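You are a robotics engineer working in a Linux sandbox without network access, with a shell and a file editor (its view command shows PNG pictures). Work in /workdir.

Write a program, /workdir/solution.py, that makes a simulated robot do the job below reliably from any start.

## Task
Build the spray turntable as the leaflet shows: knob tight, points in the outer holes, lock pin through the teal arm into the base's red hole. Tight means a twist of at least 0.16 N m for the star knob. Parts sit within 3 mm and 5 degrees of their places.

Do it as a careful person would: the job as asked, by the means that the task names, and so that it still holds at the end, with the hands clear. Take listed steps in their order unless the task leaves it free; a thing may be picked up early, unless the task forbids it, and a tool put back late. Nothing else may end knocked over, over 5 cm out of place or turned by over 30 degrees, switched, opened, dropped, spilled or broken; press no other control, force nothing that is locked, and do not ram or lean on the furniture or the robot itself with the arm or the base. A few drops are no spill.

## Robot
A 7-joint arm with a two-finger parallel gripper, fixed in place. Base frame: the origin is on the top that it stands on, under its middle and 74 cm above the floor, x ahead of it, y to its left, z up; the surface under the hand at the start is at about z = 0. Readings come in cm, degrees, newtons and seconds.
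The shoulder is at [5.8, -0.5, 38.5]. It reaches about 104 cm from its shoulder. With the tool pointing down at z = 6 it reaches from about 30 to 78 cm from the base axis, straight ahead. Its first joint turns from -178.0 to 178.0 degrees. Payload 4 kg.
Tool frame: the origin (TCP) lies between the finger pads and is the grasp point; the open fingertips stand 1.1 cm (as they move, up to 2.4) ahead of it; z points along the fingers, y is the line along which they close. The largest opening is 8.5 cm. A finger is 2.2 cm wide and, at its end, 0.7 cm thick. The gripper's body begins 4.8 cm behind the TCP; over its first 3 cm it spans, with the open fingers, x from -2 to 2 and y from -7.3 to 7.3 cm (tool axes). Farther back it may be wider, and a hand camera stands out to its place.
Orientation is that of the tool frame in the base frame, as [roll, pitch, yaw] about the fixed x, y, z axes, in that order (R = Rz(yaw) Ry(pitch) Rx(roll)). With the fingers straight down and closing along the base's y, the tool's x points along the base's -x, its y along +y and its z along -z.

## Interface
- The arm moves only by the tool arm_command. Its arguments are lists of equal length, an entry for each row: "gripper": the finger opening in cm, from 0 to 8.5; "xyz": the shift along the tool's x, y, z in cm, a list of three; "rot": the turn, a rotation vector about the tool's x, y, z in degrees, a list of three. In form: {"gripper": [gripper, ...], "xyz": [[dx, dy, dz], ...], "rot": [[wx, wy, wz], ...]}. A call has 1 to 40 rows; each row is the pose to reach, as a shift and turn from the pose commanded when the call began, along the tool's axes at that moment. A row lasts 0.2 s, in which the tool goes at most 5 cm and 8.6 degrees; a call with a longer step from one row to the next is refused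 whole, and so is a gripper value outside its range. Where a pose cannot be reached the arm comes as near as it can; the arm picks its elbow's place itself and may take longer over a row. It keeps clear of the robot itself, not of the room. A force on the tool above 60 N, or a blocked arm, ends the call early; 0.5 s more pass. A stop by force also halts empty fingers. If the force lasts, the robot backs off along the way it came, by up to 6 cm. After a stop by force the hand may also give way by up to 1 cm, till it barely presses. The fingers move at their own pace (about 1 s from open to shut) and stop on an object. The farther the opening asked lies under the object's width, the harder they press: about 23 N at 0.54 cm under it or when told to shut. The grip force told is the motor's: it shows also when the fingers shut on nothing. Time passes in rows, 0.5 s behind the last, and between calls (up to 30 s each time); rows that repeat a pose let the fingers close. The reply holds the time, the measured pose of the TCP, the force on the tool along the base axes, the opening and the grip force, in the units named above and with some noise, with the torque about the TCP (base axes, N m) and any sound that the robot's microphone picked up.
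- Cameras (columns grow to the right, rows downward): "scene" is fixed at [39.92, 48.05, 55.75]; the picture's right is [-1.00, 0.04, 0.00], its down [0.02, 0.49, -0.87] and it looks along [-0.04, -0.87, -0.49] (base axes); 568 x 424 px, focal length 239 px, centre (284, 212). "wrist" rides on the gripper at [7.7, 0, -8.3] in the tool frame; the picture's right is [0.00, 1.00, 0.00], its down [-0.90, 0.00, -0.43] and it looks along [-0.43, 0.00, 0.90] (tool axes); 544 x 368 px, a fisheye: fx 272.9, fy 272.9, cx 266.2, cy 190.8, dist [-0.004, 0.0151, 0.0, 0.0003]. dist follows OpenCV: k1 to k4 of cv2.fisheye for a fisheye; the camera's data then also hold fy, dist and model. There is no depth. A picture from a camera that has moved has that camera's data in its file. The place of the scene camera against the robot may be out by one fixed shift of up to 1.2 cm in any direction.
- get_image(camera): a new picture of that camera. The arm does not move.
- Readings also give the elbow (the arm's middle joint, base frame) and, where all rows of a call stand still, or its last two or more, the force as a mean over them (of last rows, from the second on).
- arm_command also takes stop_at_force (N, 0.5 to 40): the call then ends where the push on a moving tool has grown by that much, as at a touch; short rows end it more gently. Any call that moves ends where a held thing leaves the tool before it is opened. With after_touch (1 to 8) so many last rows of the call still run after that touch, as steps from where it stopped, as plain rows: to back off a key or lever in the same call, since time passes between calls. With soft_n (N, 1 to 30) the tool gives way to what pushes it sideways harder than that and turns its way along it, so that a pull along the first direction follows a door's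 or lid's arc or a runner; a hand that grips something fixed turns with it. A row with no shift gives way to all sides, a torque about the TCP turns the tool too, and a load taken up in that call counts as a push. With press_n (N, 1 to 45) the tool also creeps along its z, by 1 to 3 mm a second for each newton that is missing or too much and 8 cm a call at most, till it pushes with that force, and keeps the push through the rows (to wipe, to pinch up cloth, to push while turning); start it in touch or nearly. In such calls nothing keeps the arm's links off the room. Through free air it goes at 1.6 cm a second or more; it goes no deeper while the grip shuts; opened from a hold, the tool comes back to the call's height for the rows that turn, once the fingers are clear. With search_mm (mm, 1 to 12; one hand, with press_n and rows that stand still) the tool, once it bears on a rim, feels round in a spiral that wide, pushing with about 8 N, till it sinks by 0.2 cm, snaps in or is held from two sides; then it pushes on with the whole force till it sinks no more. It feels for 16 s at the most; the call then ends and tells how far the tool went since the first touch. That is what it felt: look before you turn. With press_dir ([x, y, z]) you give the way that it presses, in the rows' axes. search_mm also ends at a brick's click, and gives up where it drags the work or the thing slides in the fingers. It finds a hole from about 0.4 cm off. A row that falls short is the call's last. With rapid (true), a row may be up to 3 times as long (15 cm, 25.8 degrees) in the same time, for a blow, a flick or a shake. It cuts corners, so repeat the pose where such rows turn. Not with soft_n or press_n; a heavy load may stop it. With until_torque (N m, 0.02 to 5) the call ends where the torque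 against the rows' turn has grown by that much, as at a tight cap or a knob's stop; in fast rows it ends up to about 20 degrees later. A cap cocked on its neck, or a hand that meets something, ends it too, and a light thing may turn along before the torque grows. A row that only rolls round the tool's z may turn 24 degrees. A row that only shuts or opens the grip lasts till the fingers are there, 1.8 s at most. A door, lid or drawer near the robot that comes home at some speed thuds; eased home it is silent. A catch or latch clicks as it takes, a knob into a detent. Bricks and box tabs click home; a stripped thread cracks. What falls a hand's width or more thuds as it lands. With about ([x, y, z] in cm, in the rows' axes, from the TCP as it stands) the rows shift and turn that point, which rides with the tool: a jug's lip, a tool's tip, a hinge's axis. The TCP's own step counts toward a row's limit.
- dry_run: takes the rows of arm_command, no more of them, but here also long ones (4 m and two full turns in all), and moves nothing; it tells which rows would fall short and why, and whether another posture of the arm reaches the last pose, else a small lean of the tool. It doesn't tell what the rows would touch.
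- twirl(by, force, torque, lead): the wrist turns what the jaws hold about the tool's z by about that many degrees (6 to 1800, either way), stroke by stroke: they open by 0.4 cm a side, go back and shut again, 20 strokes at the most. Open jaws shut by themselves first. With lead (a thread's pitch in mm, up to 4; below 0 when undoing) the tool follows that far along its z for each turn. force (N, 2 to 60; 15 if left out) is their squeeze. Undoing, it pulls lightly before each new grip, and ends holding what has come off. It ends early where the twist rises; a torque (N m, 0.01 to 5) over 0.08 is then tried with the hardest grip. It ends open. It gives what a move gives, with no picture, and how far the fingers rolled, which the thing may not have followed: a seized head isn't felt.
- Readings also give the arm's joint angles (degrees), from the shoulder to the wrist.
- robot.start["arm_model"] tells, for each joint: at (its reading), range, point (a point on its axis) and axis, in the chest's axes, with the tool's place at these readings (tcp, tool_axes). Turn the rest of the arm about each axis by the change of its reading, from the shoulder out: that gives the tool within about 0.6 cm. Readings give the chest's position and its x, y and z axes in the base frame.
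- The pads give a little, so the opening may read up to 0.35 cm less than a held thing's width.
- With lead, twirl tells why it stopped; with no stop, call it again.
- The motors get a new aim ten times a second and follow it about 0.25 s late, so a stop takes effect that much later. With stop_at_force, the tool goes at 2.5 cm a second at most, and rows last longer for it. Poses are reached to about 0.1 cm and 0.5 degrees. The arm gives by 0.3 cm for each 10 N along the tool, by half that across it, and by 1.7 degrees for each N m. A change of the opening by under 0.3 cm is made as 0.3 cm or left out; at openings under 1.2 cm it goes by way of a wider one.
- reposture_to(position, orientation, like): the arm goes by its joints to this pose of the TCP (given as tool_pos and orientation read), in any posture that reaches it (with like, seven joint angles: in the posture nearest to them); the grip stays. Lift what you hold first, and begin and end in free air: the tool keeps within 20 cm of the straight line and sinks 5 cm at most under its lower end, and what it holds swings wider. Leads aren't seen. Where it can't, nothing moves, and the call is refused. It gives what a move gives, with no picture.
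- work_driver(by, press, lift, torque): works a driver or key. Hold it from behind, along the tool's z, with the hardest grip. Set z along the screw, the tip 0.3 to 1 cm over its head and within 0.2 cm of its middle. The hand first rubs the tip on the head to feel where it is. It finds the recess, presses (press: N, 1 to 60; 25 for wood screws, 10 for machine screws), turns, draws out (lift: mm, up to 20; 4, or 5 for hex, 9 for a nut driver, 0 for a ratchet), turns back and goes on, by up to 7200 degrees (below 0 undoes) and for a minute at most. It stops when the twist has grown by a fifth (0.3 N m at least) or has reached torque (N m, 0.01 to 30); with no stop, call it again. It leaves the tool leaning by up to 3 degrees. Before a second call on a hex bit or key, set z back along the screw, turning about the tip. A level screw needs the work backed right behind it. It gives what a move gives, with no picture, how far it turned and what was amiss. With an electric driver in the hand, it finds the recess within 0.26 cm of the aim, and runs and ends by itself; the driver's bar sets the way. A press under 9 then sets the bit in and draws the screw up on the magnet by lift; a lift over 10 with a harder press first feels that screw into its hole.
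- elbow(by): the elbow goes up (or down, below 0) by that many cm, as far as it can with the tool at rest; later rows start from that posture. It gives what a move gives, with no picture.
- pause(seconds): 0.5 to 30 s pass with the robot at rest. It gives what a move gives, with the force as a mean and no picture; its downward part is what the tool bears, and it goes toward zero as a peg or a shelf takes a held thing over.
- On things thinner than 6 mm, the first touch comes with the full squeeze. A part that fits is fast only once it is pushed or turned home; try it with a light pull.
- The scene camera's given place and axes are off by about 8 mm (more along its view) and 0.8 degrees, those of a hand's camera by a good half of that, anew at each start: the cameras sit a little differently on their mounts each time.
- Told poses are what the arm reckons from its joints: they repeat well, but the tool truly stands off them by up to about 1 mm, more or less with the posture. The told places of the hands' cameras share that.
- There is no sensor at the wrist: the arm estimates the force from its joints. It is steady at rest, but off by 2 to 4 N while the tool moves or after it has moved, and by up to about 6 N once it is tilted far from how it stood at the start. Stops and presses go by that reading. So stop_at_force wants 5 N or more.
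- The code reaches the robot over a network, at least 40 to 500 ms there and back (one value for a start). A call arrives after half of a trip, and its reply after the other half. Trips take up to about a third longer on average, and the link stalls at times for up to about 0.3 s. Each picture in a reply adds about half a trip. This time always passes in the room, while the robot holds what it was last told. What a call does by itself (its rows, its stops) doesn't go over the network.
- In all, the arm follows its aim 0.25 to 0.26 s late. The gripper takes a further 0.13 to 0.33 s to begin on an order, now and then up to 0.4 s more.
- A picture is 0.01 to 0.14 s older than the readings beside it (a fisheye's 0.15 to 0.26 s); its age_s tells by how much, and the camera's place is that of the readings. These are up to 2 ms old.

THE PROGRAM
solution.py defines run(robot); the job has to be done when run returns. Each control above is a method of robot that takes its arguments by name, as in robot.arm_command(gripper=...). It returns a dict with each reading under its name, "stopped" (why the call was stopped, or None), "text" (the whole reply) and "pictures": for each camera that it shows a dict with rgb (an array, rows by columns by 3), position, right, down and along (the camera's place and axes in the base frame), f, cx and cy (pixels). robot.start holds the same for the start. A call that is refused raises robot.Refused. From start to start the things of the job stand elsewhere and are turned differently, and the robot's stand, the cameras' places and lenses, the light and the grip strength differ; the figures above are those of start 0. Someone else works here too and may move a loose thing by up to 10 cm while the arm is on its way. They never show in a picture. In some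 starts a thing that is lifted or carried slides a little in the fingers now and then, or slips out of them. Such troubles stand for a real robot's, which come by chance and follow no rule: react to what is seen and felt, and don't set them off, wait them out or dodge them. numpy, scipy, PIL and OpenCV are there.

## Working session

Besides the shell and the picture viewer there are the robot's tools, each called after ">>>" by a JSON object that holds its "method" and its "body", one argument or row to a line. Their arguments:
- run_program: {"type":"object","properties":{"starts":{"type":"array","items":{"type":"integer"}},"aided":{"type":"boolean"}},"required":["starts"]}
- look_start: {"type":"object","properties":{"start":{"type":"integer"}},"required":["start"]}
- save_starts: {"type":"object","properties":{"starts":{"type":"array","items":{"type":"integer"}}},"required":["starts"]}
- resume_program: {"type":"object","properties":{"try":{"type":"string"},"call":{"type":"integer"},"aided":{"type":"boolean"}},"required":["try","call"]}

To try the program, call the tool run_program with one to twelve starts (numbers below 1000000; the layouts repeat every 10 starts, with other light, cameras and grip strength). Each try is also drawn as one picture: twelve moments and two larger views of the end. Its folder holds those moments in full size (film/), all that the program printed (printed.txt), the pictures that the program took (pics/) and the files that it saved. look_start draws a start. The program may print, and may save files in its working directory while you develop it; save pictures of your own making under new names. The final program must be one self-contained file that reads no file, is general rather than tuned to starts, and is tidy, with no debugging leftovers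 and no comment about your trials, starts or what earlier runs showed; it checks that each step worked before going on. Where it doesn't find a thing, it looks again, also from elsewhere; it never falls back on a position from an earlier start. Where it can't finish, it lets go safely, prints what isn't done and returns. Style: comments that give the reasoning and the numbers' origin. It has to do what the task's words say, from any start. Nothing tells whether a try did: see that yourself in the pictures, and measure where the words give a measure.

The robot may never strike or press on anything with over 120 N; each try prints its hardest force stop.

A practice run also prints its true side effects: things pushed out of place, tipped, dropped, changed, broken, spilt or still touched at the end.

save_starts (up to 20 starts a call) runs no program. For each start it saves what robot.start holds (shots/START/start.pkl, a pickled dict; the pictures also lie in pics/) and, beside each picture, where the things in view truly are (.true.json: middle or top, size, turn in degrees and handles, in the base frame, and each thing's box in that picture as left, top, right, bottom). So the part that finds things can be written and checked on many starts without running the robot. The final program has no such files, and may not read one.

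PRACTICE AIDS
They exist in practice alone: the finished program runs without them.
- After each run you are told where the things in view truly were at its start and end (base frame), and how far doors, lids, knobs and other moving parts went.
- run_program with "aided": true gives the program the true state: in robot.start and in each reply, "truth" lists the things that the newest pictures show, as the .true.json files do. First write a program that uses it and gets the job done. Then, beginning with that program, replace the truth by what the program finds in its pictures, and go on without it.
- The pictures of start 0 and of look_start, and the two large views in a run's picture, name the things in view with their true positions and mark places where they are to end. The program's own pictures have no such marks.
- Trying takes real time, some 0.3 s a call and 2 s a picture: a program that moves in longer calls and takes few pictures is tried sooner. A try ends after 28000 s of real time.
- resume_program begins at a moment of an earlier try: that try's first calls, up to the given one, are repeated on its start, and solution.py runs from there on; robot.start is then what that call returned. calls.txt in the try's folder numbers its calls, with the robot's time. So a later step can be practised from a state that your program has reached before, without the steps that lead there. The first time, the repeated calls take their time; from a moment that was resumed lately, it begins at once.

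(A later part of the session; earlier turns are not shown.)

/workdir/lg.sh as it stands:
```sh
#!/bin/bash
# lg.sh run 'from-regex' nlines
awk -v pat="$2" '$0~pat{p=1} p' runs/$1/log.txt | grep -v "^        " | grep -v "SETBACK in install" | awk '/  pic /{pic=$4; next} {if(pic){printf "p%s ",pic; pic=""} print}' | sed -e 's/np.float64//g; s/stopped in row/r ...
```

```bash
cd /workdir; ./lg.sh 033_start219 '=== tightening' 100 150 | grep -v -e " dry " -e " elbow {" -e straighten | sed '/=== lock/,$d' | tail -n +4; for f in runs/033_*; do awk '/spot lock pin/{p=1} p&&/insert /{h=h" "$4} /=== lock/{print FILENAME,h; exit}' $f/log.txt; done
```

```text
p45 505 c237 spot lock pin 0.01 [32.03 16.66 7.1 30. 0. ] err[ 0.03 0.06 -0. ] tilt0 
 509 c239 arm_c {'stop_at_force': 10} [32.04, 16.67, 8.51] F [1.0, 1.9, 1.9] o 3.15 [ 31 40 -2 133 7 7 -9] 
 510 c240 pick [-0.02 -0. -1.41 -0. 0.1 ] o1.75 
p46 516 c244 measure_hold s0.50 [ 0.04 0.14 -1.4 0. 2.96] [ 47.58 -13.18 16.2 14.76 3.06] err[0.32 0.26 1.01] tilt1 
 516 c244 track [ 44.4 -17.83 5.4 54.16 -0. ] err[ 0.1 0.17 -0. ] a0.2 tilt0 
p47 518 c246 measure_hold s0.74 [ 0.28 0.07 -1.88 -0. -6.91] [ 47.82 -13.34 15.68 14.77 -9.96] err[0.17 0.14 0.52] tilt3 
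 518 c246 track [ 44.38 -17.83 5.4 54.14 -0. ] err[ 0.08 0.17 -0. ] a0.1 tilt0 
p48 520 c249 measure_hold s0.72 [ 0.3 0.06 -1.86 -0. -6.05] [ 47.69 -13.37 16.25 30.26 0.72] err[0.12 0.14 0.55] tilt6 
 520 c249 track [ 44.36 -17.85 5.4 54.07 -0. ] err[ 0.06 0.15 -0. ] a0.1 tilt0 
p49 522 c251 measure_hold s0.75 [ 0.31 0.07 -1.87 -0. -5.36] [ 47.56 -13.32 16.17 29.76 0.89] err[0.1 0.2 0.57] tilt6 
 522 c251 track [ 44.35 -17.84 5.4 54.05 -0. ] err[ 0.05 0.16 -0. ] a0.0 tilt0 
 525 c253 arm_c {'stop_at_force': 7} [47.32, -13.67, 15.07] F [0.1, 1.5, 1.7] o 1.75 [-29 37 -11 111 5 29 46] ["row 5: TOUCH
 525 c253 insert False [ 0.12 0.02 4.54 0.18 -0.16] hand [ 47.2 -13.69 10.53 30. 5.36] 
p50 526 c255 measure_hold s0.67 [ 0.19 0.14 -1.85 -0. -6.25] [ 47.47 -13.37 16.12 30.12 -0.97] err[-0.07 0.11 0.52] tilt5 
p51 528 c258 measure_hold s0.76 [ 0.3 0.06 -1.85 -0. -5.78] [ 47.78 -13.4 16.19 30.14 0.75] err[0.11 0.12 0.59] tilt6 
 528 c258 track [ 44.36 -17.88 5.4 53.77 -0. ] err[ 0.06 0.12 -0. ] a-0.2 tilt0 
p52 529 c260 measure_hold s0.61 [ 0.21 0.09 -1.83 -0. -5.05] [ 47.46 -13.43 16.27 29.82 0.65] err[-0.01 0.18 0.57] tilt5 
 529 c260 track [ 44.31 -17.85 5.4 53.74 -0. ] err[ 0.01 0.15 -0. ] a-0.3 tilt0 
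 532 c262 arm_c {'stop_at_force': 7} [47.23, -13.7, 15.02] F [0.3, 0.2, 2.0] o 1.75 [-29 37 -11 111 5 29 46] ["row 5: TOUCH
 532 c262 insert False [ 0.04 0.04 4.51 -0.19 -0.05] hand [ 47.19 -13.74 10.51 30. 5.05] 
p53 534 c264 measure_hold s0.66 [ 0.23 0.11 -1.85 -0. -6.68] [ 47.5 -13.42 16.16 29.73 -1.57] err[-0.07 0.04 0.56] tilt5 
p54 536 c267 measure_hold s0.81 [ 0.29 0.05 -1.87 -0. -6.21] [ 47.64 -13.44 16.24 30.26 0.15] err[0.04 0.06 0.54] tilt6 
 536 c267 track [ 44.35 -17.89 5.4 53.74 -0. ] err[ 0.05 0.11 -0. ] a-0.3 tilt0 
p55 537 c269 measure_hold s0.57 [ 0.31 0.09 -1.85 -0. -6.4 ] [ 47.65 -13.39 16.24 29.76 -0.05] err[0.05 0.11 0.54] tilt7 
 537 c269 track [ 44.35 -17.87 5.4 53.74 -0. ] err[ 0.05 0.13 -0. ] a-0.3 tilt0 
 540 c271 arm_c {'stop_at_force': 7} [47.31, -13.78, 15.05] F [-0.6, 1.2, 2.0] o 1.75 [-31 37 -12 112 4 28 48] ["row 5: TOUCH
 540 c271 insert False [ 0.01 -0.06 4.55 -0.08 0.4 ] hand [ 47.3 -13.72 10.5 30. 6.4 ] 
p56 541 c273 measure_hold s0.76 [ 0.29 0.06 -1.85 -0. -7.07] [ 47.74 -13.38 16.19 29.89 -0.38] err[0.02 0.11 0.59] tilt7 
p57 544 c276 measure_hold s0.72 [ 0.3 0.06 -1.86 -0. -6.3 ] [ 47.6 -13.43 16.16 29.9 0.39] err[0.01 0.08 0.56] tilt7 
 544 c276 track [ 44.33 -17.87 5.4 53.38 -0. ] err[ 0.03 0.13 -0. ] a0.4 tilt0 
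p58 545 c278 measure_hold s0.65 [ 0.26 0.12 -1.85 -0. -7.92] [ 47.58 -13.46 16.24 30.41 -1.21] err[-0.07 0.11 0.54] tilt7 
 545 c278 track [ 44.31 -17.87 5.4 53.4 -0. ] err[ 0.01 0.13 -0. ] a0.4 tilt0 
 548 c280 arm_c {'stop_at_force': 7} [47.17, -13.68, 15.04] F [-0.3, 0.6, 1.9] o 1.75 [-32 37 -13 113 4 26 48] ["row 5: TOUCH
 548 c280 insert False [ 0.02 0.03 4.54 -0.13 -0.22] hand [ 47.15 -13.71 10.5 30. 7.92] 
p59 549 c282 measure_hold s0.59 [ 0.29 0.1 -1.84 -0. -7.59] [ 47.57 -13.33 16.19 29.88 0.14] err[-0.02 0.07 0.49] tilt8 
p60 551 c285 measure_hold s0.59 [ 0.25 0.11 -1.86 -0. -7.71] [ 47.56 -13.47 16.18 29.88 0.01] err[-0.04 0.03 0.58] tilt8 
 551 c285 track [ 44.34 -17.9 5.4 53.52 -0. ] err[ 0.04 0.1 -0. ] a0.5 tilt0 
p61 553 c287 measure_hold s0.65 [ 0.25 0.06 -1.86 -0. -7.17] [ 47.68 -13.44 16.26 29.89 0.57] err[0.01 0.08 0.56] tilt8 
 553 c287 track [ 44.35 -17.87 5.4 53.5 -0. ] err[ 0.05 0.13 -0. ] a0.5 tilt0 
 556 c289 arm_c {'stop_at_force': 7} [47.39, -13.87, 15.05] F [0.0, 0.2, 2.2] o 1.75 [-32 37 -13 112 4 27 48] ["row 5: TOUCH
 556 c289 insert False [ 0.09 -0.02 4.53 0.37 0.03] hand [ 47.3 -13.85 10.52 30. 7.17] 
p62 557 c291 measure_hold s0.56 [ 0.28 0.11 -1.86 -0. -7.03] [ 47.67 -13.48 16.16 29.89 0.23] err[-0.02 0.03 0.56] tilt8 
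p63 565 c299 measure_hold s0.59 [ 0.29 0.08 -1.86 -0. -6.11] [ 44.91 -17.96 33.22 -25.27 3.74] err[0.07 0.06 0.53] tilt10 
p64 570 c303 measure_hold s0.73 [ 0.28 0.06 -1.87 -0. -6.57] [ 44.81 -17.35 33.23 34.72 3.52] err[0.05 0.05 0.54] tilt10 
p65 576 c307 measure_hold s0.63 [ 0.29 0.1 -1.87 -0. -6.08] [ 44.58 -18.4 33.18 -85.12 3.82] err[-0. 0.12 0.48] tilt10 
 576 c307 take_stock mount [-0.4 -0.29 0.34 -0.35 0.12 -0.05]
p66 587 c311 measure_hold s0.66 [ 0.28 0.07 -1.86 -0. -6.33] [ 47.72 -13.52 16.28 29.92 -0.12] err[0.12 0.08 0.48] tilt7 
 587 c311 track [ 44.35 -17.87 5.4 52.93 -0. ] err[ 0.05 0.13 -0. ] a-0.1 tilt0 
p67 588 c313 measure_hold s0.66 [ 0.26 0.09 -1.86 -0. -6.86] [ 47.64 -13.43 16.18 29.93 -0.64] err[0.01 0.06 0.48] tilt7 
 588 c313 track [ 44.34 -17.87 5.4 52.95 -0. ] err[ 0.04 0.13 -0. ] a-0.0 tilt0 
 591 c315 arm_c {'stop_at_force': 7} [47.4, -13.82, 15.03] F [0.5, 0.4, 2.6] o 1.75 [-35 38 -19 112 13 28 39] ["row 5: TOUCH
 591 c315 insert False [ 0.12 -0.02 4.51 -0.1 -0.16] hand [ 47.28 -13.8 10.52 30. 6.86] 
p68 592 c317 measure_hold s0.74 [-0.01 -0.02 -2.21 -0. -0.56] [ 47.55 -13.68 15.78 29.89 6.17] err[0.1 0.07 0.19] tilt7 
p69 595 c320 measure_hold s0.74 [ 0. -0. -2.22 -0. -0.47] [ 47.67 -13.42 16.15 15.13 0.39] err[ 0.09 -0.01 0.15] tilt2 
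 595 c320 track [ 44.34 -17.87 5.4 52.83 -0. ] err[ 0.04 0.13 -0. ] a-0.2 tilt0 
p70 596 c322 measure_hold s0.73 [-0. -0.01 -2.22 -0. -0.56] [ 47.69 -13.4 16.24 15.15 -0.2 ] err[ 0.08 -0.01 0.14] tilt2 
 596 c322 track [ 44.37 -17.85 5.4 52.84 -0. ] err[ 0.07 0.15 -0. ] a-0.2 tilt0 
 600 c324 arm_c {'stop_at_force': 7} [47.75, -13.51, 15.04] F [1.3, 0.9, 3.6] o 1.75 [-26 38 -11 108 12 34 23] ["row 6: TOUCH
 600 c324 insert False [ 0.08 -0.04 4.12 0.1 0.34] hand [ 47.67 -13.47 10.92 15. 0.56] 
p71 601 c326 measure_hold s0.74 [ 0. 0.01 -2.21 -0. -0.31] [ 47.79 -13.46 16.18 15.04 0.37] err[0.11 0.05 0.18] tilt2 
p72 603 c329 measure_hold s0.70 [-0. 0. -2.22 -0. -0.36] [ 47.66 -13.49 16.25 14.55 -0.17] err[0.15 0.01 0.15] tilt2 
 603 c329 track [ 44.34 -17.84 5.4 53.05 -0. ] err[ 0.04 0.16 -0. ] a0.0 tilt0 
p73 605 c331 measure_hold s0.65 [ 0.01 0. -2.2 -0. -0.03] [ 47.65 -13.38 16.25 15.05 0.3 ] err[0.16 0.12 0.15] tilt1 
 605 c331 track [ 44.36 -17.85 5.4 53.03 -0. ] err[ 0.06 0.15 -0. ] a0.0 tilt0 
 608 c333 arm_c {'stop_at_force': 7} [47.67, -13.47, 15.07] F [-0.2, 1.7, 1.8] o 1.75 [-26 38 -11 107 12 35 23] ["row 6: TOUCH
 608 c333 insert False [0.13 0.02 4.17 0.1 0.27] hand [ 47.54 -13.49 10.9 15. 0.03] 
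p74 609 c335 measure_hold s0.71 [-0. 0. -2.21 -0. -0.37] [ 47.6 -13.43 16.19 15.05 -0.16] err[ 0.19 -0.03 0.09] tilt2 
p75 612 c338 measure_hold s0.76 [-0.01 0.01 -2.21 -0. -0.57] [ 47.64 -13.47 16.17 15.03 -0.39] err[0.12 0.02 0.17] tilt2 
 612 c338 track [ 44.35 -17.85 5.4 53.22 -0. ] err[ 0.05 0.15 -0. ] a0.2 tilt0 
p76 613 c340 measure_hold s0.74 [-0.03 -0.01 -2.23 -0. -0.67] [ 47.66 -13.51 16.25 15.06 0.15] err[ 0.16 -0.01 0.15] tilt2 
 613 c340 track [ 44.36 -17.88 5.4 53.24 -0. ] err[ 0.06 0.12 -0. ] a0.2 tilt0 
 616 c342 arm_c {'stop_at_force': 7} [47.85, -13.34, 15.05] F [0.7, 0.9, 0.9] o 1.75 [-26 38 -11 107 11 35 22] ["row 6: TOUCH
 616 c342 insert False [ 0.08 0.09 4.12 -0.4 -0.17] hand [ 47.77 -13.43 10.93 15. 0.67] 
p77 617 c344 measure_hold s0.70 [-0.02 -0. -2.21 -0. -1.02] [ 47.76 -13.29 16.22 14.68 -0.38] err[0.15 0. 0.12] tilt2 
p78 620 c347 measure_hold s0.73 [ 0. 0.01 -2.21 -0. -0.12] [ 47.65 -13.47 16.19 15.18 1.02] err[0.2 0.04 0.09] tilt2 
 620 c347 track [ 44.36 -17.87 5.4 53.29 -0. ] err[ 0.06 0.13 -0. ] a0.3 tilt0 
p79 621 c349 measure_hold s0.73 [-0.02 -0.01 -2.22 -0. -0.85] [ 47.7 -13.46 16.17 15.18 -0.71] err[0.17 0.04 0.07] tilt2 
 621 c349 track [ 44.36 -17.88 5.4 53.3 -0. ] err[ 0.06 0.12 -0. ] a0.3 tilt0 
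 624 c351 arm_c {'stop_at_force': 7} [47.61, -13.36, 15.05] F [-0.2, 0.6, 2.4] o 1.75 [-26 38 -11 108 11 34 23] ["row 6: TOUCH
 624 c351 insert False [ 0.01 -0.01 4.13 -0.3 -0.05] hand [ 47.6 -13.35 10.92 15. 0.85] 
p80 626 c353 measure_hold s0.73 [-0.02 -0.02 -2.22 -0. -0.63] [ 47.57 -13.42 16.15 14.74 0.19] err[ 0.18 -0.01 0.15] tilt2 
p81 628 c356 measure_hold s0.76 [-0.02 -0.02 -2.22 -0. -0.53] [ 47.64 -13.35 16.21 14.75 0.3 ] err[0.16 0.06 0.11] tilt2 
 628 c356 track [ 44.36 -17.87 5.4 53.32 -0. ] err[ 0.06 0.13 -0. ] a0.3 tilt0 
p82 629 c358 measure_hold s0.74 [-0.02 0. -2.21 -0. -0.55] [ 47.68 -13.45 16.22 15.15 -0.1 ] err[0.17 0.05 0.12] tilt2 
 629 c358 track [ 44.39 -17.87 5.4 53.28 -0. ] err[ 0.09 0.13 -0. ] a0.3 tilt0 
 635 c360 arm_c {'stop_at_force': 7} [47.76, -13.57, 10.89] F [-0.1, 2.0, 0.6] o 1.75 [-24 43 -9 108 12 29 22] 
 635 c360 insert True [ 0.05 0.01 -0.02 -0.2 0.15] hand [ 47.71 -13.58 10.91 15. 0.55] 
 636 c361 arm_c {'stop_at_force': 12} [47.71, -13.44, 10.87] F [0.2, 1.4, 0.2] o 1.75 [-24 43 -9 109 12 28 22] 
 638 c362 arm_c {'stop_at_force': 7} [47.73, -13.49, 9.56] F [0.5, 1.5, 0.9] o 1.75 [-24 45 -8 109 13 27 22] 
p83 641 c365 track [ 44.37 -17.88 5.4 53.23 -0. ] err[ 0.07 0.12 -0. ] a0.2 tilt0 
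 641 c365 sits lock pin True share 0.84 [ 0.05 0.02 0.03 -0. 0. ] 
 641 c365 confirm lock pin True [ 47.63 -13.43 7.3 14.8 0. ] err[0.03 0.17 0.1 ] tilt0 
runs/033_start202/log.txt  True
runs/033_start212/log.txt  True
runs/033_start213/log.txt  True
runs/033_start214/log.txt  True
runs/033_start215/log.txt  True
runs/033_start216/log.txt  True
runs/033_start218/log.txt  True
runs/033_start219/log.txt  False False False False False False False False False False True
runs/033_start220/log.txt  True
runs/033_start221/log.txt  True
runs/033_start222/log.txt  True
runs/033_start227/log.txt  True True
```

```bash
cd /workdir; cat src/a_shapes.py; wc src/*.py
```

```text
"""Build the spray turntable in the leaflet's order.

The hand camera finds every part by its colour and outline, and looks again before each grip
and each fit. A box model of the work place picks grips and ways that touch nothing. Each step
is checked by what the fingers feel and by a picture; a step that fails is done again from a
fresh survey. Lengths are in cm, angles in degrees.
"""
import collections
import copy
import functools
import itertools

import cv2
import numpy as np
from scipy.spatial.transform import Rotation


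class Setback(Exception):
    """A step did not work; the message says what was seen or felt."""


# ---------------------------------------------------------------------------------------------
# Poses. The jaws always close along a level line, so five numbers place the hand or a thing:
# x, y, z, heading and lean. The axes are forward, left and up; a lean raises the forward axis.
# The hand's forward axis points to its camera, and its up axis away from the fingertips.

UP = np.array([0.0, 0.0, 1.0])
AS_TOOL = np.diag([1.0, -1.0, -1.0])


def wrap(angle):
    return (angle + 180) % 360 - 180


def level(heading):
    a = np.radians(heading)
    return np.stack([np.cos(a), np.sin(a), 0 * a], -1)


def axes(pose):
    lean = np.radians(pose[..., 4:])
    ahead = level(pose[..., 3])
    return np.stack([ahead * np.cos(lean) + UP * np.sin(lean), level(pose[..., 3] + 90),
                     UP * np.cos(lean) - ahead * np.sin(lean)], -1)


def pose_of(place, frame):
    heading = np.degrees(np.arctan2(-frame[0, 1], frame[1, 1]))
    return np.array([*place, heading, np.degrees(np.arctan2(frame[2, 0], frame[2, 2]))])


def to_world(pose, points):
    return np.asarray(points, float) @ axes(pose).swapaxes(-1, -2) + pose[..., None, :3]


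def to_local(pose, points):
    return (points - pose[:3]) @ axes(pose)


def moved(pose, ahead=0.0, left=0.0, up=0.0, turn=0.0, lean=0.0):
    shift = ahead * level(pose[3]) + left * level(pose[3] + 90) + up * UP
    return pose + [*shift, turn, lean]


def flipped(pose):
    """The same place for a thing that looks alike from both ends."""
    return np.array([*pose[:3], pose[3] + 180, -pose[4]])


def hold_of(hand, pose):
    """A thing's pose as the hand sees it."""
    return np.array([*to_local(hand, pose[:3]), wrap(pose[3] - hand[3]), pose[4] - hand[4]])


def carried(hand, hold):
    return np.concatenate([to_world(hand, [hold[:3]])[..., 0, :], hand[..., 3:] + hold[3:]], -1)


def hand_for(pose, hold):
    """The hand's pose that brings a thing, so held, to this pose."""
    hand = pose - hold
    hand[..., :3] = pose[..., :3] - (axes(hand) @ hold[..., :3, None])[..., 0]
    return hand


def apart(a, b):
    return np.linalg.norm(a[..., :2] - b[..., :2], axis=-1)


# ---------------------------------------------------------------------------------------------
# Shapes. A box is its middle, its half sizes and the radius of its upright corners. An edge is
# a row of points, each with its direction, its outward normal and the depth of the wall below
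# (negative if the wall is rounded off at the top).

def box(x0, x1, y0, y1, z0, z1, corner=0.0):
    low, high = np.sort([[x0, y0, z0], [x1, y1, z1]], 0)
    return np.array([*(high + low) / 2, *(high - low) / 2, corner])


def drum(radius, z0, z1, x=0.0, y=0.0):
    return box(x - radius, x + radius, y - radius, y + radius, z0, z1, radius)


def box_distance(b, points):
    q = np.abs(points - b[:3]) - b[3:6]
    x, y, z = q[..., 0] + b[6], q[..., 1] + b[6], q[..., 2]
    flat = np.hypot(np.maximum(x, 0), np.maximum(y, 0)) + np.minimum(np.maximum(x, y), 0) - b[6]
    return np.hypot(np.maximum(flat, 0), np.maximum(z, 0)) + np.minimum(np.maximum(flat, z), 0)


def box_skin(b, step):
    """Points on a box's surface, at most about a step apart."""
    ticks = [np.linspace(-1, 1, int(np.ceil(2 * half / step)) + 1) for half in b[3:6]]
    q = np.stack(np.meshgrid(*ticks), -1).reshape(-1, 3)
    q = q[np.abs(q).max(1) == 1]
    if b[6]:
        q[:, :2] /= np.maximum(np.linalg.norm(q[:, :2], axis=1, keepdims=True), 1)
    return b[:3] + q * b[3:6]


def line(a, b, count, wall=0.0):
    """A straight edge; seen from above, its thing lies to the left of the way from a to b."""
    a, b = np.array(a, float), np.array(b, float)
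    way = (b - a) / np.linalg.norm(b - a)
    points = a + (np.arange(count)[:, None] + 0.5) / count * (b - a)
    return np.hstack([points, np.tile([*way, *np.cross(way, UP), wall], (count, 1))])


def circle(radius, z, count, wall=0.0, x=0.0, hole=False):
    a = np.arange(count) * 360 / count
    points = level(a) * np.reshape(radius, (-1, 1)) + [x, 0, z]
    ways = np.roll(points, -1, 0) - np.roll(points, 1, 0)
    ways *= (-1 if hole else 1) / np.linalg.norm(ways, axis=1, keepdims=True)
    return np.hstack([points, ways, np.cross(ways, UP), np.full((count, 1), wall)])


def rectangle(half_x, half_y, z, counts, wall):
    c = [(-half_x, -half_y, z), (half_x, -half_y, z), (half_x, half_y, z), (-half_x, half_y, z)]
    return np.vstack([line(c[k], c[(k + 1) % 4], counts[k % 2], wall) for k in range(4)])


def lathe(*profile):
    """Points on a convex body of revolution with this (radius, z) profile."""
    return np.vstack([circle(radius, z, 36)[:, :3] for radius, z in profile])


def straddle(edge, *gaps):
    """Pairs of spots, one inside and one outside of an edge."""
    return np.vstack([np.hstack([edge[:, :3] - gap * edge[:, 6:9], edge[:, :3] + gap * edge[:, 6:9]])
                      for gap in gaps])


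class Model:
    """What a kind of thing looks like, what room it takes and how it is gripped.

    boxes: its bulk. edges, hulls: its crisp edges and its round, convex bodies.
    spots: by paint, pairs of spots of which the first has that paint and the second has not.
    rests: how it can lie, as (height over its support, lean, lowest and highest such support).
    period: the turn after which it looks the same, 0 if it is round. grain: the search step.
    width: across the grip. bite: how far the fingertips should reach past its origin.
    """

    def __init__(self, name, boxes, edges=(), hulls=(), spots=None, rests=(), period=0, grain=1.0,
                 width=0.0, bite=0.0):
        self.name, self.boxes, self.hulls, self.spots = name, boxes, hulls, spots
        self.edges = np.vstack([np.empty((0, 10)), *edges])
        self.rests, self.period, self.grain = rests, period, grain
        self.width, self.bite = width, bite
        self.skin = np.vstack([box_skin(b, 1.7) for b in boxes]) if width else None


# All sizes of the job's things are measured from close pictures of the hand camera. The origin
# of a part is where it is gripped; that of the other things is on the table.

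BORE, HOLE = 1.04, 0.41                              # radii of the holes for the spindle and for the pegs
RED_HOLE, INNER_HOLE, OUTER_HOLE = 5.5, 11.0, 15.0   # distances from the spindle
DISC_TOP, HUB_TOP, CROSS_TOP, STUD_TOP = 1.5, 3.2, 6.3, 8.1

BASE = Model(
    "base", [drum(8.5, 0, DISC_TOP), drum(2.2, DISC_TOP, HUB_TOP), drum(1.0, HUB_TOP, STUD_TOP)],
    [circle(8.5, DISC_TOP, 120, 1.05), circle(1.2, DISC_TOP, 24, x=RED_HOLE),
     circle(HOLE, DISC_TOP, 8, x=RED_HOLE)],
    spots={"dark": straddle(circle(8.5, 1.2, 18), 0.6, 1.5, 3.0),
           "red": straddle(circle(1.5, DISC_TOP, 8, x=RED_HOLE), 0.7)},
    rests=[(0, 0, 0, 0)], period=360, grain=1.5)

BOARD = Model(
    "bearing board", [box(-8, 8, -7, 7, 0, 0.7)] + [
        box(x - 1.2, x + 1.2, y - 2.1, y + 2.1, 0.7, 1.6) for x in (-4, 4) for y in (-3.6, 3.6)],
    [rectangle(8, 7, 0.7, (20, 20), 0.7)],
    spots={"wood": straddle(rectangle(8, 7, 0.6, (6, 6), 0), 0.4, 1.0)},
    rests=[(0, 0, 0, 0)], period=180, grain=1.2)

BLOCK = Model(
    "point block", [box(-8.5, 8.5, -6, 6, 0, 2.4)], [rectangle(8.5, 6, 2.4, (20, 16), 2.4)],
    spots={"warm": straddle(rectangle(8.5, 6, 1.6, (6, 5), 0), 0.6, 1.4)},
    rests=[(0, 0, 0, 0)], period=180, grain=1.2)


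def ring_model(name, radius, thickness, bite, **gaps):
    top = thickness / 2
    rims = np.vstack([circle(radius, top / 2, 17), circle(BORE, top / 2, 13, hole=True)])
    # Each ring's body is 0.4 cm thick. Its edges are rounded, so it looks a little slimmer.
    return Model(name, [drum(radius + 0.2, -top, top)],
                 [circle(radius - 0.015, 0.19, 48, 0.37), circle(BORE + 0.015, 0.19, 32, 0.37, hole=True)],
                 spots={paint: straddle(rims, *gaps[paint]) for paint in gaps}, rests=[(top, 0, 0, 7)],
                 grain=0.3, width=2 * radius, bite=top + bite)


# The rails leave 0.9 cm under a ring, so the fingertips can reach 0.6 cm below it. The washer
# is set down on the cross, where they can't: it is gripped less deep.
RACE = ring_model("bearing race", 1.98, 0.4, 0.6, grey=(0.13, 0.32))
CAGE = ring_model("roller cage", 1.94, 0.5, 0.6, yellow=(0.13, 0.32), brass=(0.3, 0.55))
NYLON = ring_model("nylon washer", 2.2, 0.4, 0.25, grey=(0.13, 0.32))


def arm_model(name, paint, bore_height, holes):
    rim = rectangle(17, 2, 0.9, (56, 10), 1.8)
    edges = [rim[np.abs(rim[:, 0]) > 2.4], circle(BORE, bore_height, 24)]
    edges += [circle(HOLE, 0.9, 18, x=side * x) for x in holes for side in (1, -1)]
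    return Model(name, [box(-17, 17, -2, 2, -0.9, 0.9)], edges,
                 spots={paint: straddle(rectangle(17, 2, 0.6, (10, 3), 0), 0.6, 1.5)},
                 rests=[(0.9, 0, 0, 2.5)], period=180, grain=1.2, width=4.0, bite=0.7)


TEAL = arm_model("teal arm", "teal", 0.0, (RED_HOLE, INNER_HOLE, OUTER_HOLE))
WOOD = arm_model("wooden arm", "wood", 0.9, (INNER_HOLE, OUTER_HOLE))
RINGS, BARS = (NYLON, RACE, CAGE), (TEAL, WOOD)

KNOB_DROP, PIN_DROP, PEG_DROP = 2.2, 6.7, 2.1   # from the origin down to the lower end

# The knob's six lobes have a rounded rim.
KNOB_RIM = circle(2.32 + 0.15 * np.cos(np.arange(72) * np.pi / 6), 0.22, 72, -0.7)
KNOB = Model(
    "star knob", [drum(2.35, -0.6, 0.6), drum(1.25, -KNOB_DROP, -0.6)], [KNOB_RIM],
    spots={"dark": straddle(KNOB_RIM[::3], 0.15, 0.4, 1.2) - np.tile(0.25 * UP, 2)},
    rests=[(KNOB_DROP, 0, 0, 7)], period=60, grain=0.5, width=4.68, bite=0.8)

PIN = Model(
    "lock pin", [drum(0.9, -1.1, 1.2), drum(0.37, -PIN_DROP, -1.1)],
    [circle(0.6, 1.2, 24)],
    [lathe((0.73, -1.2), (0.9, -0.6), (0.9, 0.75), (0.6, 1.2)),
     lathe((0.39, -1.2), (0.39, -PIN_DROP + 0.2), (0.2, -PIN_DROP))],
    spots={"red": np.vstack([straddle(circle(r, z, 6), gap) for r, z, gap in
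                             ((1.1, -0.8, 0.5), (1.1, 0.7, 0.5), (1.0, 0, 0.9))]),
           "grey": np.array([[0, 0, z, 0, y, z] for z in (-2, -3.2, -4.4) for y in (-0.75, 0.75)])},
    rests=[(PIN_DROP - 2.0, 0, 2.3, 2.5), (0.98, 85, 0, 7)], grain=0.4, width=1.8, bite=1.0)

POINT = Model(
    "painting point", [drum(1.2, -0.6, 1.2), drum(0.7, 1.2, 3.4), drum(0.35, -PEG_DROP, -0.6)],
    hulls=[lathe((1.2, -0.6), (1.2, 0.6), (0.15, 3.4)), lathe((0.35, -0.6), (0.35, -PEG_DROP))],
    spots={"orange": np.vstack([straddle(circle(r, z, 6), gap) for r, z, gap in
                                ((1.3, -0.4, 0.4), (1.3, 0.5, 0.4), (1.0, 1.7, 0.6), (1.0, 2.8, 0.95),
                                 (1.0, -1.6, 0.95))])},
    rests=[(0.6, 0, 2.3, 7), (PEG_DROP, 0, 0, 2), (1.33, 111, 0, 7)], grain=0.4, width=2.4, bite=0.45)

# The leaflet is an A3 sheet on a prop, with its origin in the middle of its lower edge. Its
# boxes are 1 cm too large, as it is only found roughly. The wall is somewhere behind it.
SHEET = np.array([-13.4, 0, 26.5])


def sheet_spots():
    def spot(across, rise):
        return [*(SHEET * rise + [0, across, 0])]

    pairs = []
    for gap in (1.5, 3.5):
        pairs += [spot(y, gap / 25) + [gap, y, 0] for y in np.linspace(-17, 17, 10)]
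        pairs += [spot(y, 1 - gap / 25) + spot(y, 1 + gap / 25) for y in np.linspace(-17, 17, 5)]
        pairs += [spot(s * (20 - gap), r) + spot(s * (21 + gap), r) for s in (1, -1) for r in np.linspace(0.1, 0.9, 7)]
    return np.array(pairs + [spot(y, r) + [5, y, 0] for y in np.linspace(-15, 15, 5) for r in (0.3, 0.5, 0.7)])


SHEET_CORNERS = [(0, 21, 0), SHEET + (0, 21, 0), SHEET - (0, 21, 0), (0, -21, 0), (0, 21, 0)]
LEAFLET = Model(
    "leaflet", [box(-21, 1 + SHEET[0] * k / 14, -22, 22, 0, SHEET[2] * (k + 1) / 14 + (k == 13))
                for k in range(14)] + [box(-60, -22, -150, 150, 0, 150)],
    [line(a, b, 30) for a, b in zip(SHEET_CORNERS, SHEET_CORNERS[1:])], spots={"print": sheet_spots()})

# The robot's own stand: foot, plate, column and pole.
STAND = Model("stand", [drum(13, 0, 6), box(-9, 12, -14, 21, 6, 10), drum(5, 10, 45, 6, 0),
                        drum(3, 10, 100, -5.5, 17)])


def tip_reach(opening):
    """How far the fingertips stand ahead of the TCP: the fingers swing on links as they shut."""
    return float(np.interp(opening, [0, 2.4, 4, 5.5, 7, 8.5], [2.42, 2.4, 2.26, 2.01, 1.64, 1.12]))


def finger_model(opening):
    """The palm and both fingers with their links, and the edges of the pads as the hand camera sees them."""
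    y, tip = opening / 2, -tip_reach(opening)
    boxes, edges, spots = [box(-3.8, 3.8, -4.3, 4.3, 7.8, 14)], [], []
    for s in (1, -1):
        inner, outer, end, root = s * (y + 0.02), s * (y + 0.67), tip + 0.31, tip + 3.72
        boxes += [box(-1.1, 1.1, inner, outer, tip, root),
                  box(-1.1, 1.1, outer, s * (y + 1.5), tip + 1, root),
                  box(-1.4, 1.4, s * max(y - 0.1, 0), s * (y + 3.2), root, tip + 6),
                  box(-2, 2, s * min(y, 1.6), s * min(y + 4.6, 7.3), tip + 6, tip + 11)]
        # The pad's corner is rounded, so its side ends 0.3 cm short of the tip.
        edges += [line((1.1, inner + s * 0.1, end), (1.1, outer - s * 0.1, end), 8),
                  line((0.7, inner, tip), (-0.8, inner, tip), 10),
                  line((-1.1, inner, end + 0.4), (-1.1, inner, root - 0.2), 14),
                  line((1.1, outer, end + 0.1), (1.1, outer, end + 0.7), 5),
                  line((1.1, inner + s * 0.25, root), (1.1, outer - s * 0.1, root), 5)]
        for gap in (0.08, 0.2):
            spots += [[-1.1, inner + s * gap, z, -1.1, inner - s * gap, z] for z in (tip + 1, tip + 2.5)]
            spots += [[1.1 - gap, inner + s * w, end + gap, 1.1 + gap, inner + s * w, end - gap]
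                      for w in (0.15, 0.4)]
    return Model("fingers", boxes, edges, spots={"shade": np.array(spots)}, width=8.5)


class Thing:
    def __init__(self, model, pose=None):
        self.model, self.pose = model, pose
        self.seat = None   # set once it is built in
        self.last_seen = None

    def lose(self):
        if self.pose is not None:
            self.last_seen, self.pose = self.pose, None

    def distance(self, points):
        local = to_local(self.pose, points)
        return np.min([box_distance(b, local) for b in self.model.boxes], 0)


def support(things, points, radius):
    """The height of what a small thing of this radius would lie on at these places."""
    height = np.zeros(len(points))
    for thing in things:
        if thing.model in (BASE, BOARD, BLOCK, TEAL, WOOD):
            local = to_local(thing.pose, points) * [1, 1, 0]
            for b in thing.model.boxes[:1 if thing.model is BASE else None]:
                over = box_distance(b, local + UP * b[2]) < radius - 0.3
                height[over] = np.maximum(height[over], thing.pose[2] + b[2] + b[5])
    return height


  339  2279 15411 src/a_shapes.py
  333  2335 18113 src/b_vision.py
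  302  2156 16356 src/c_ways.py
   96   389  4150 src/d_arm.py
  687  4011 35454 src/e_job.py
 1757 11170 89484 total
```

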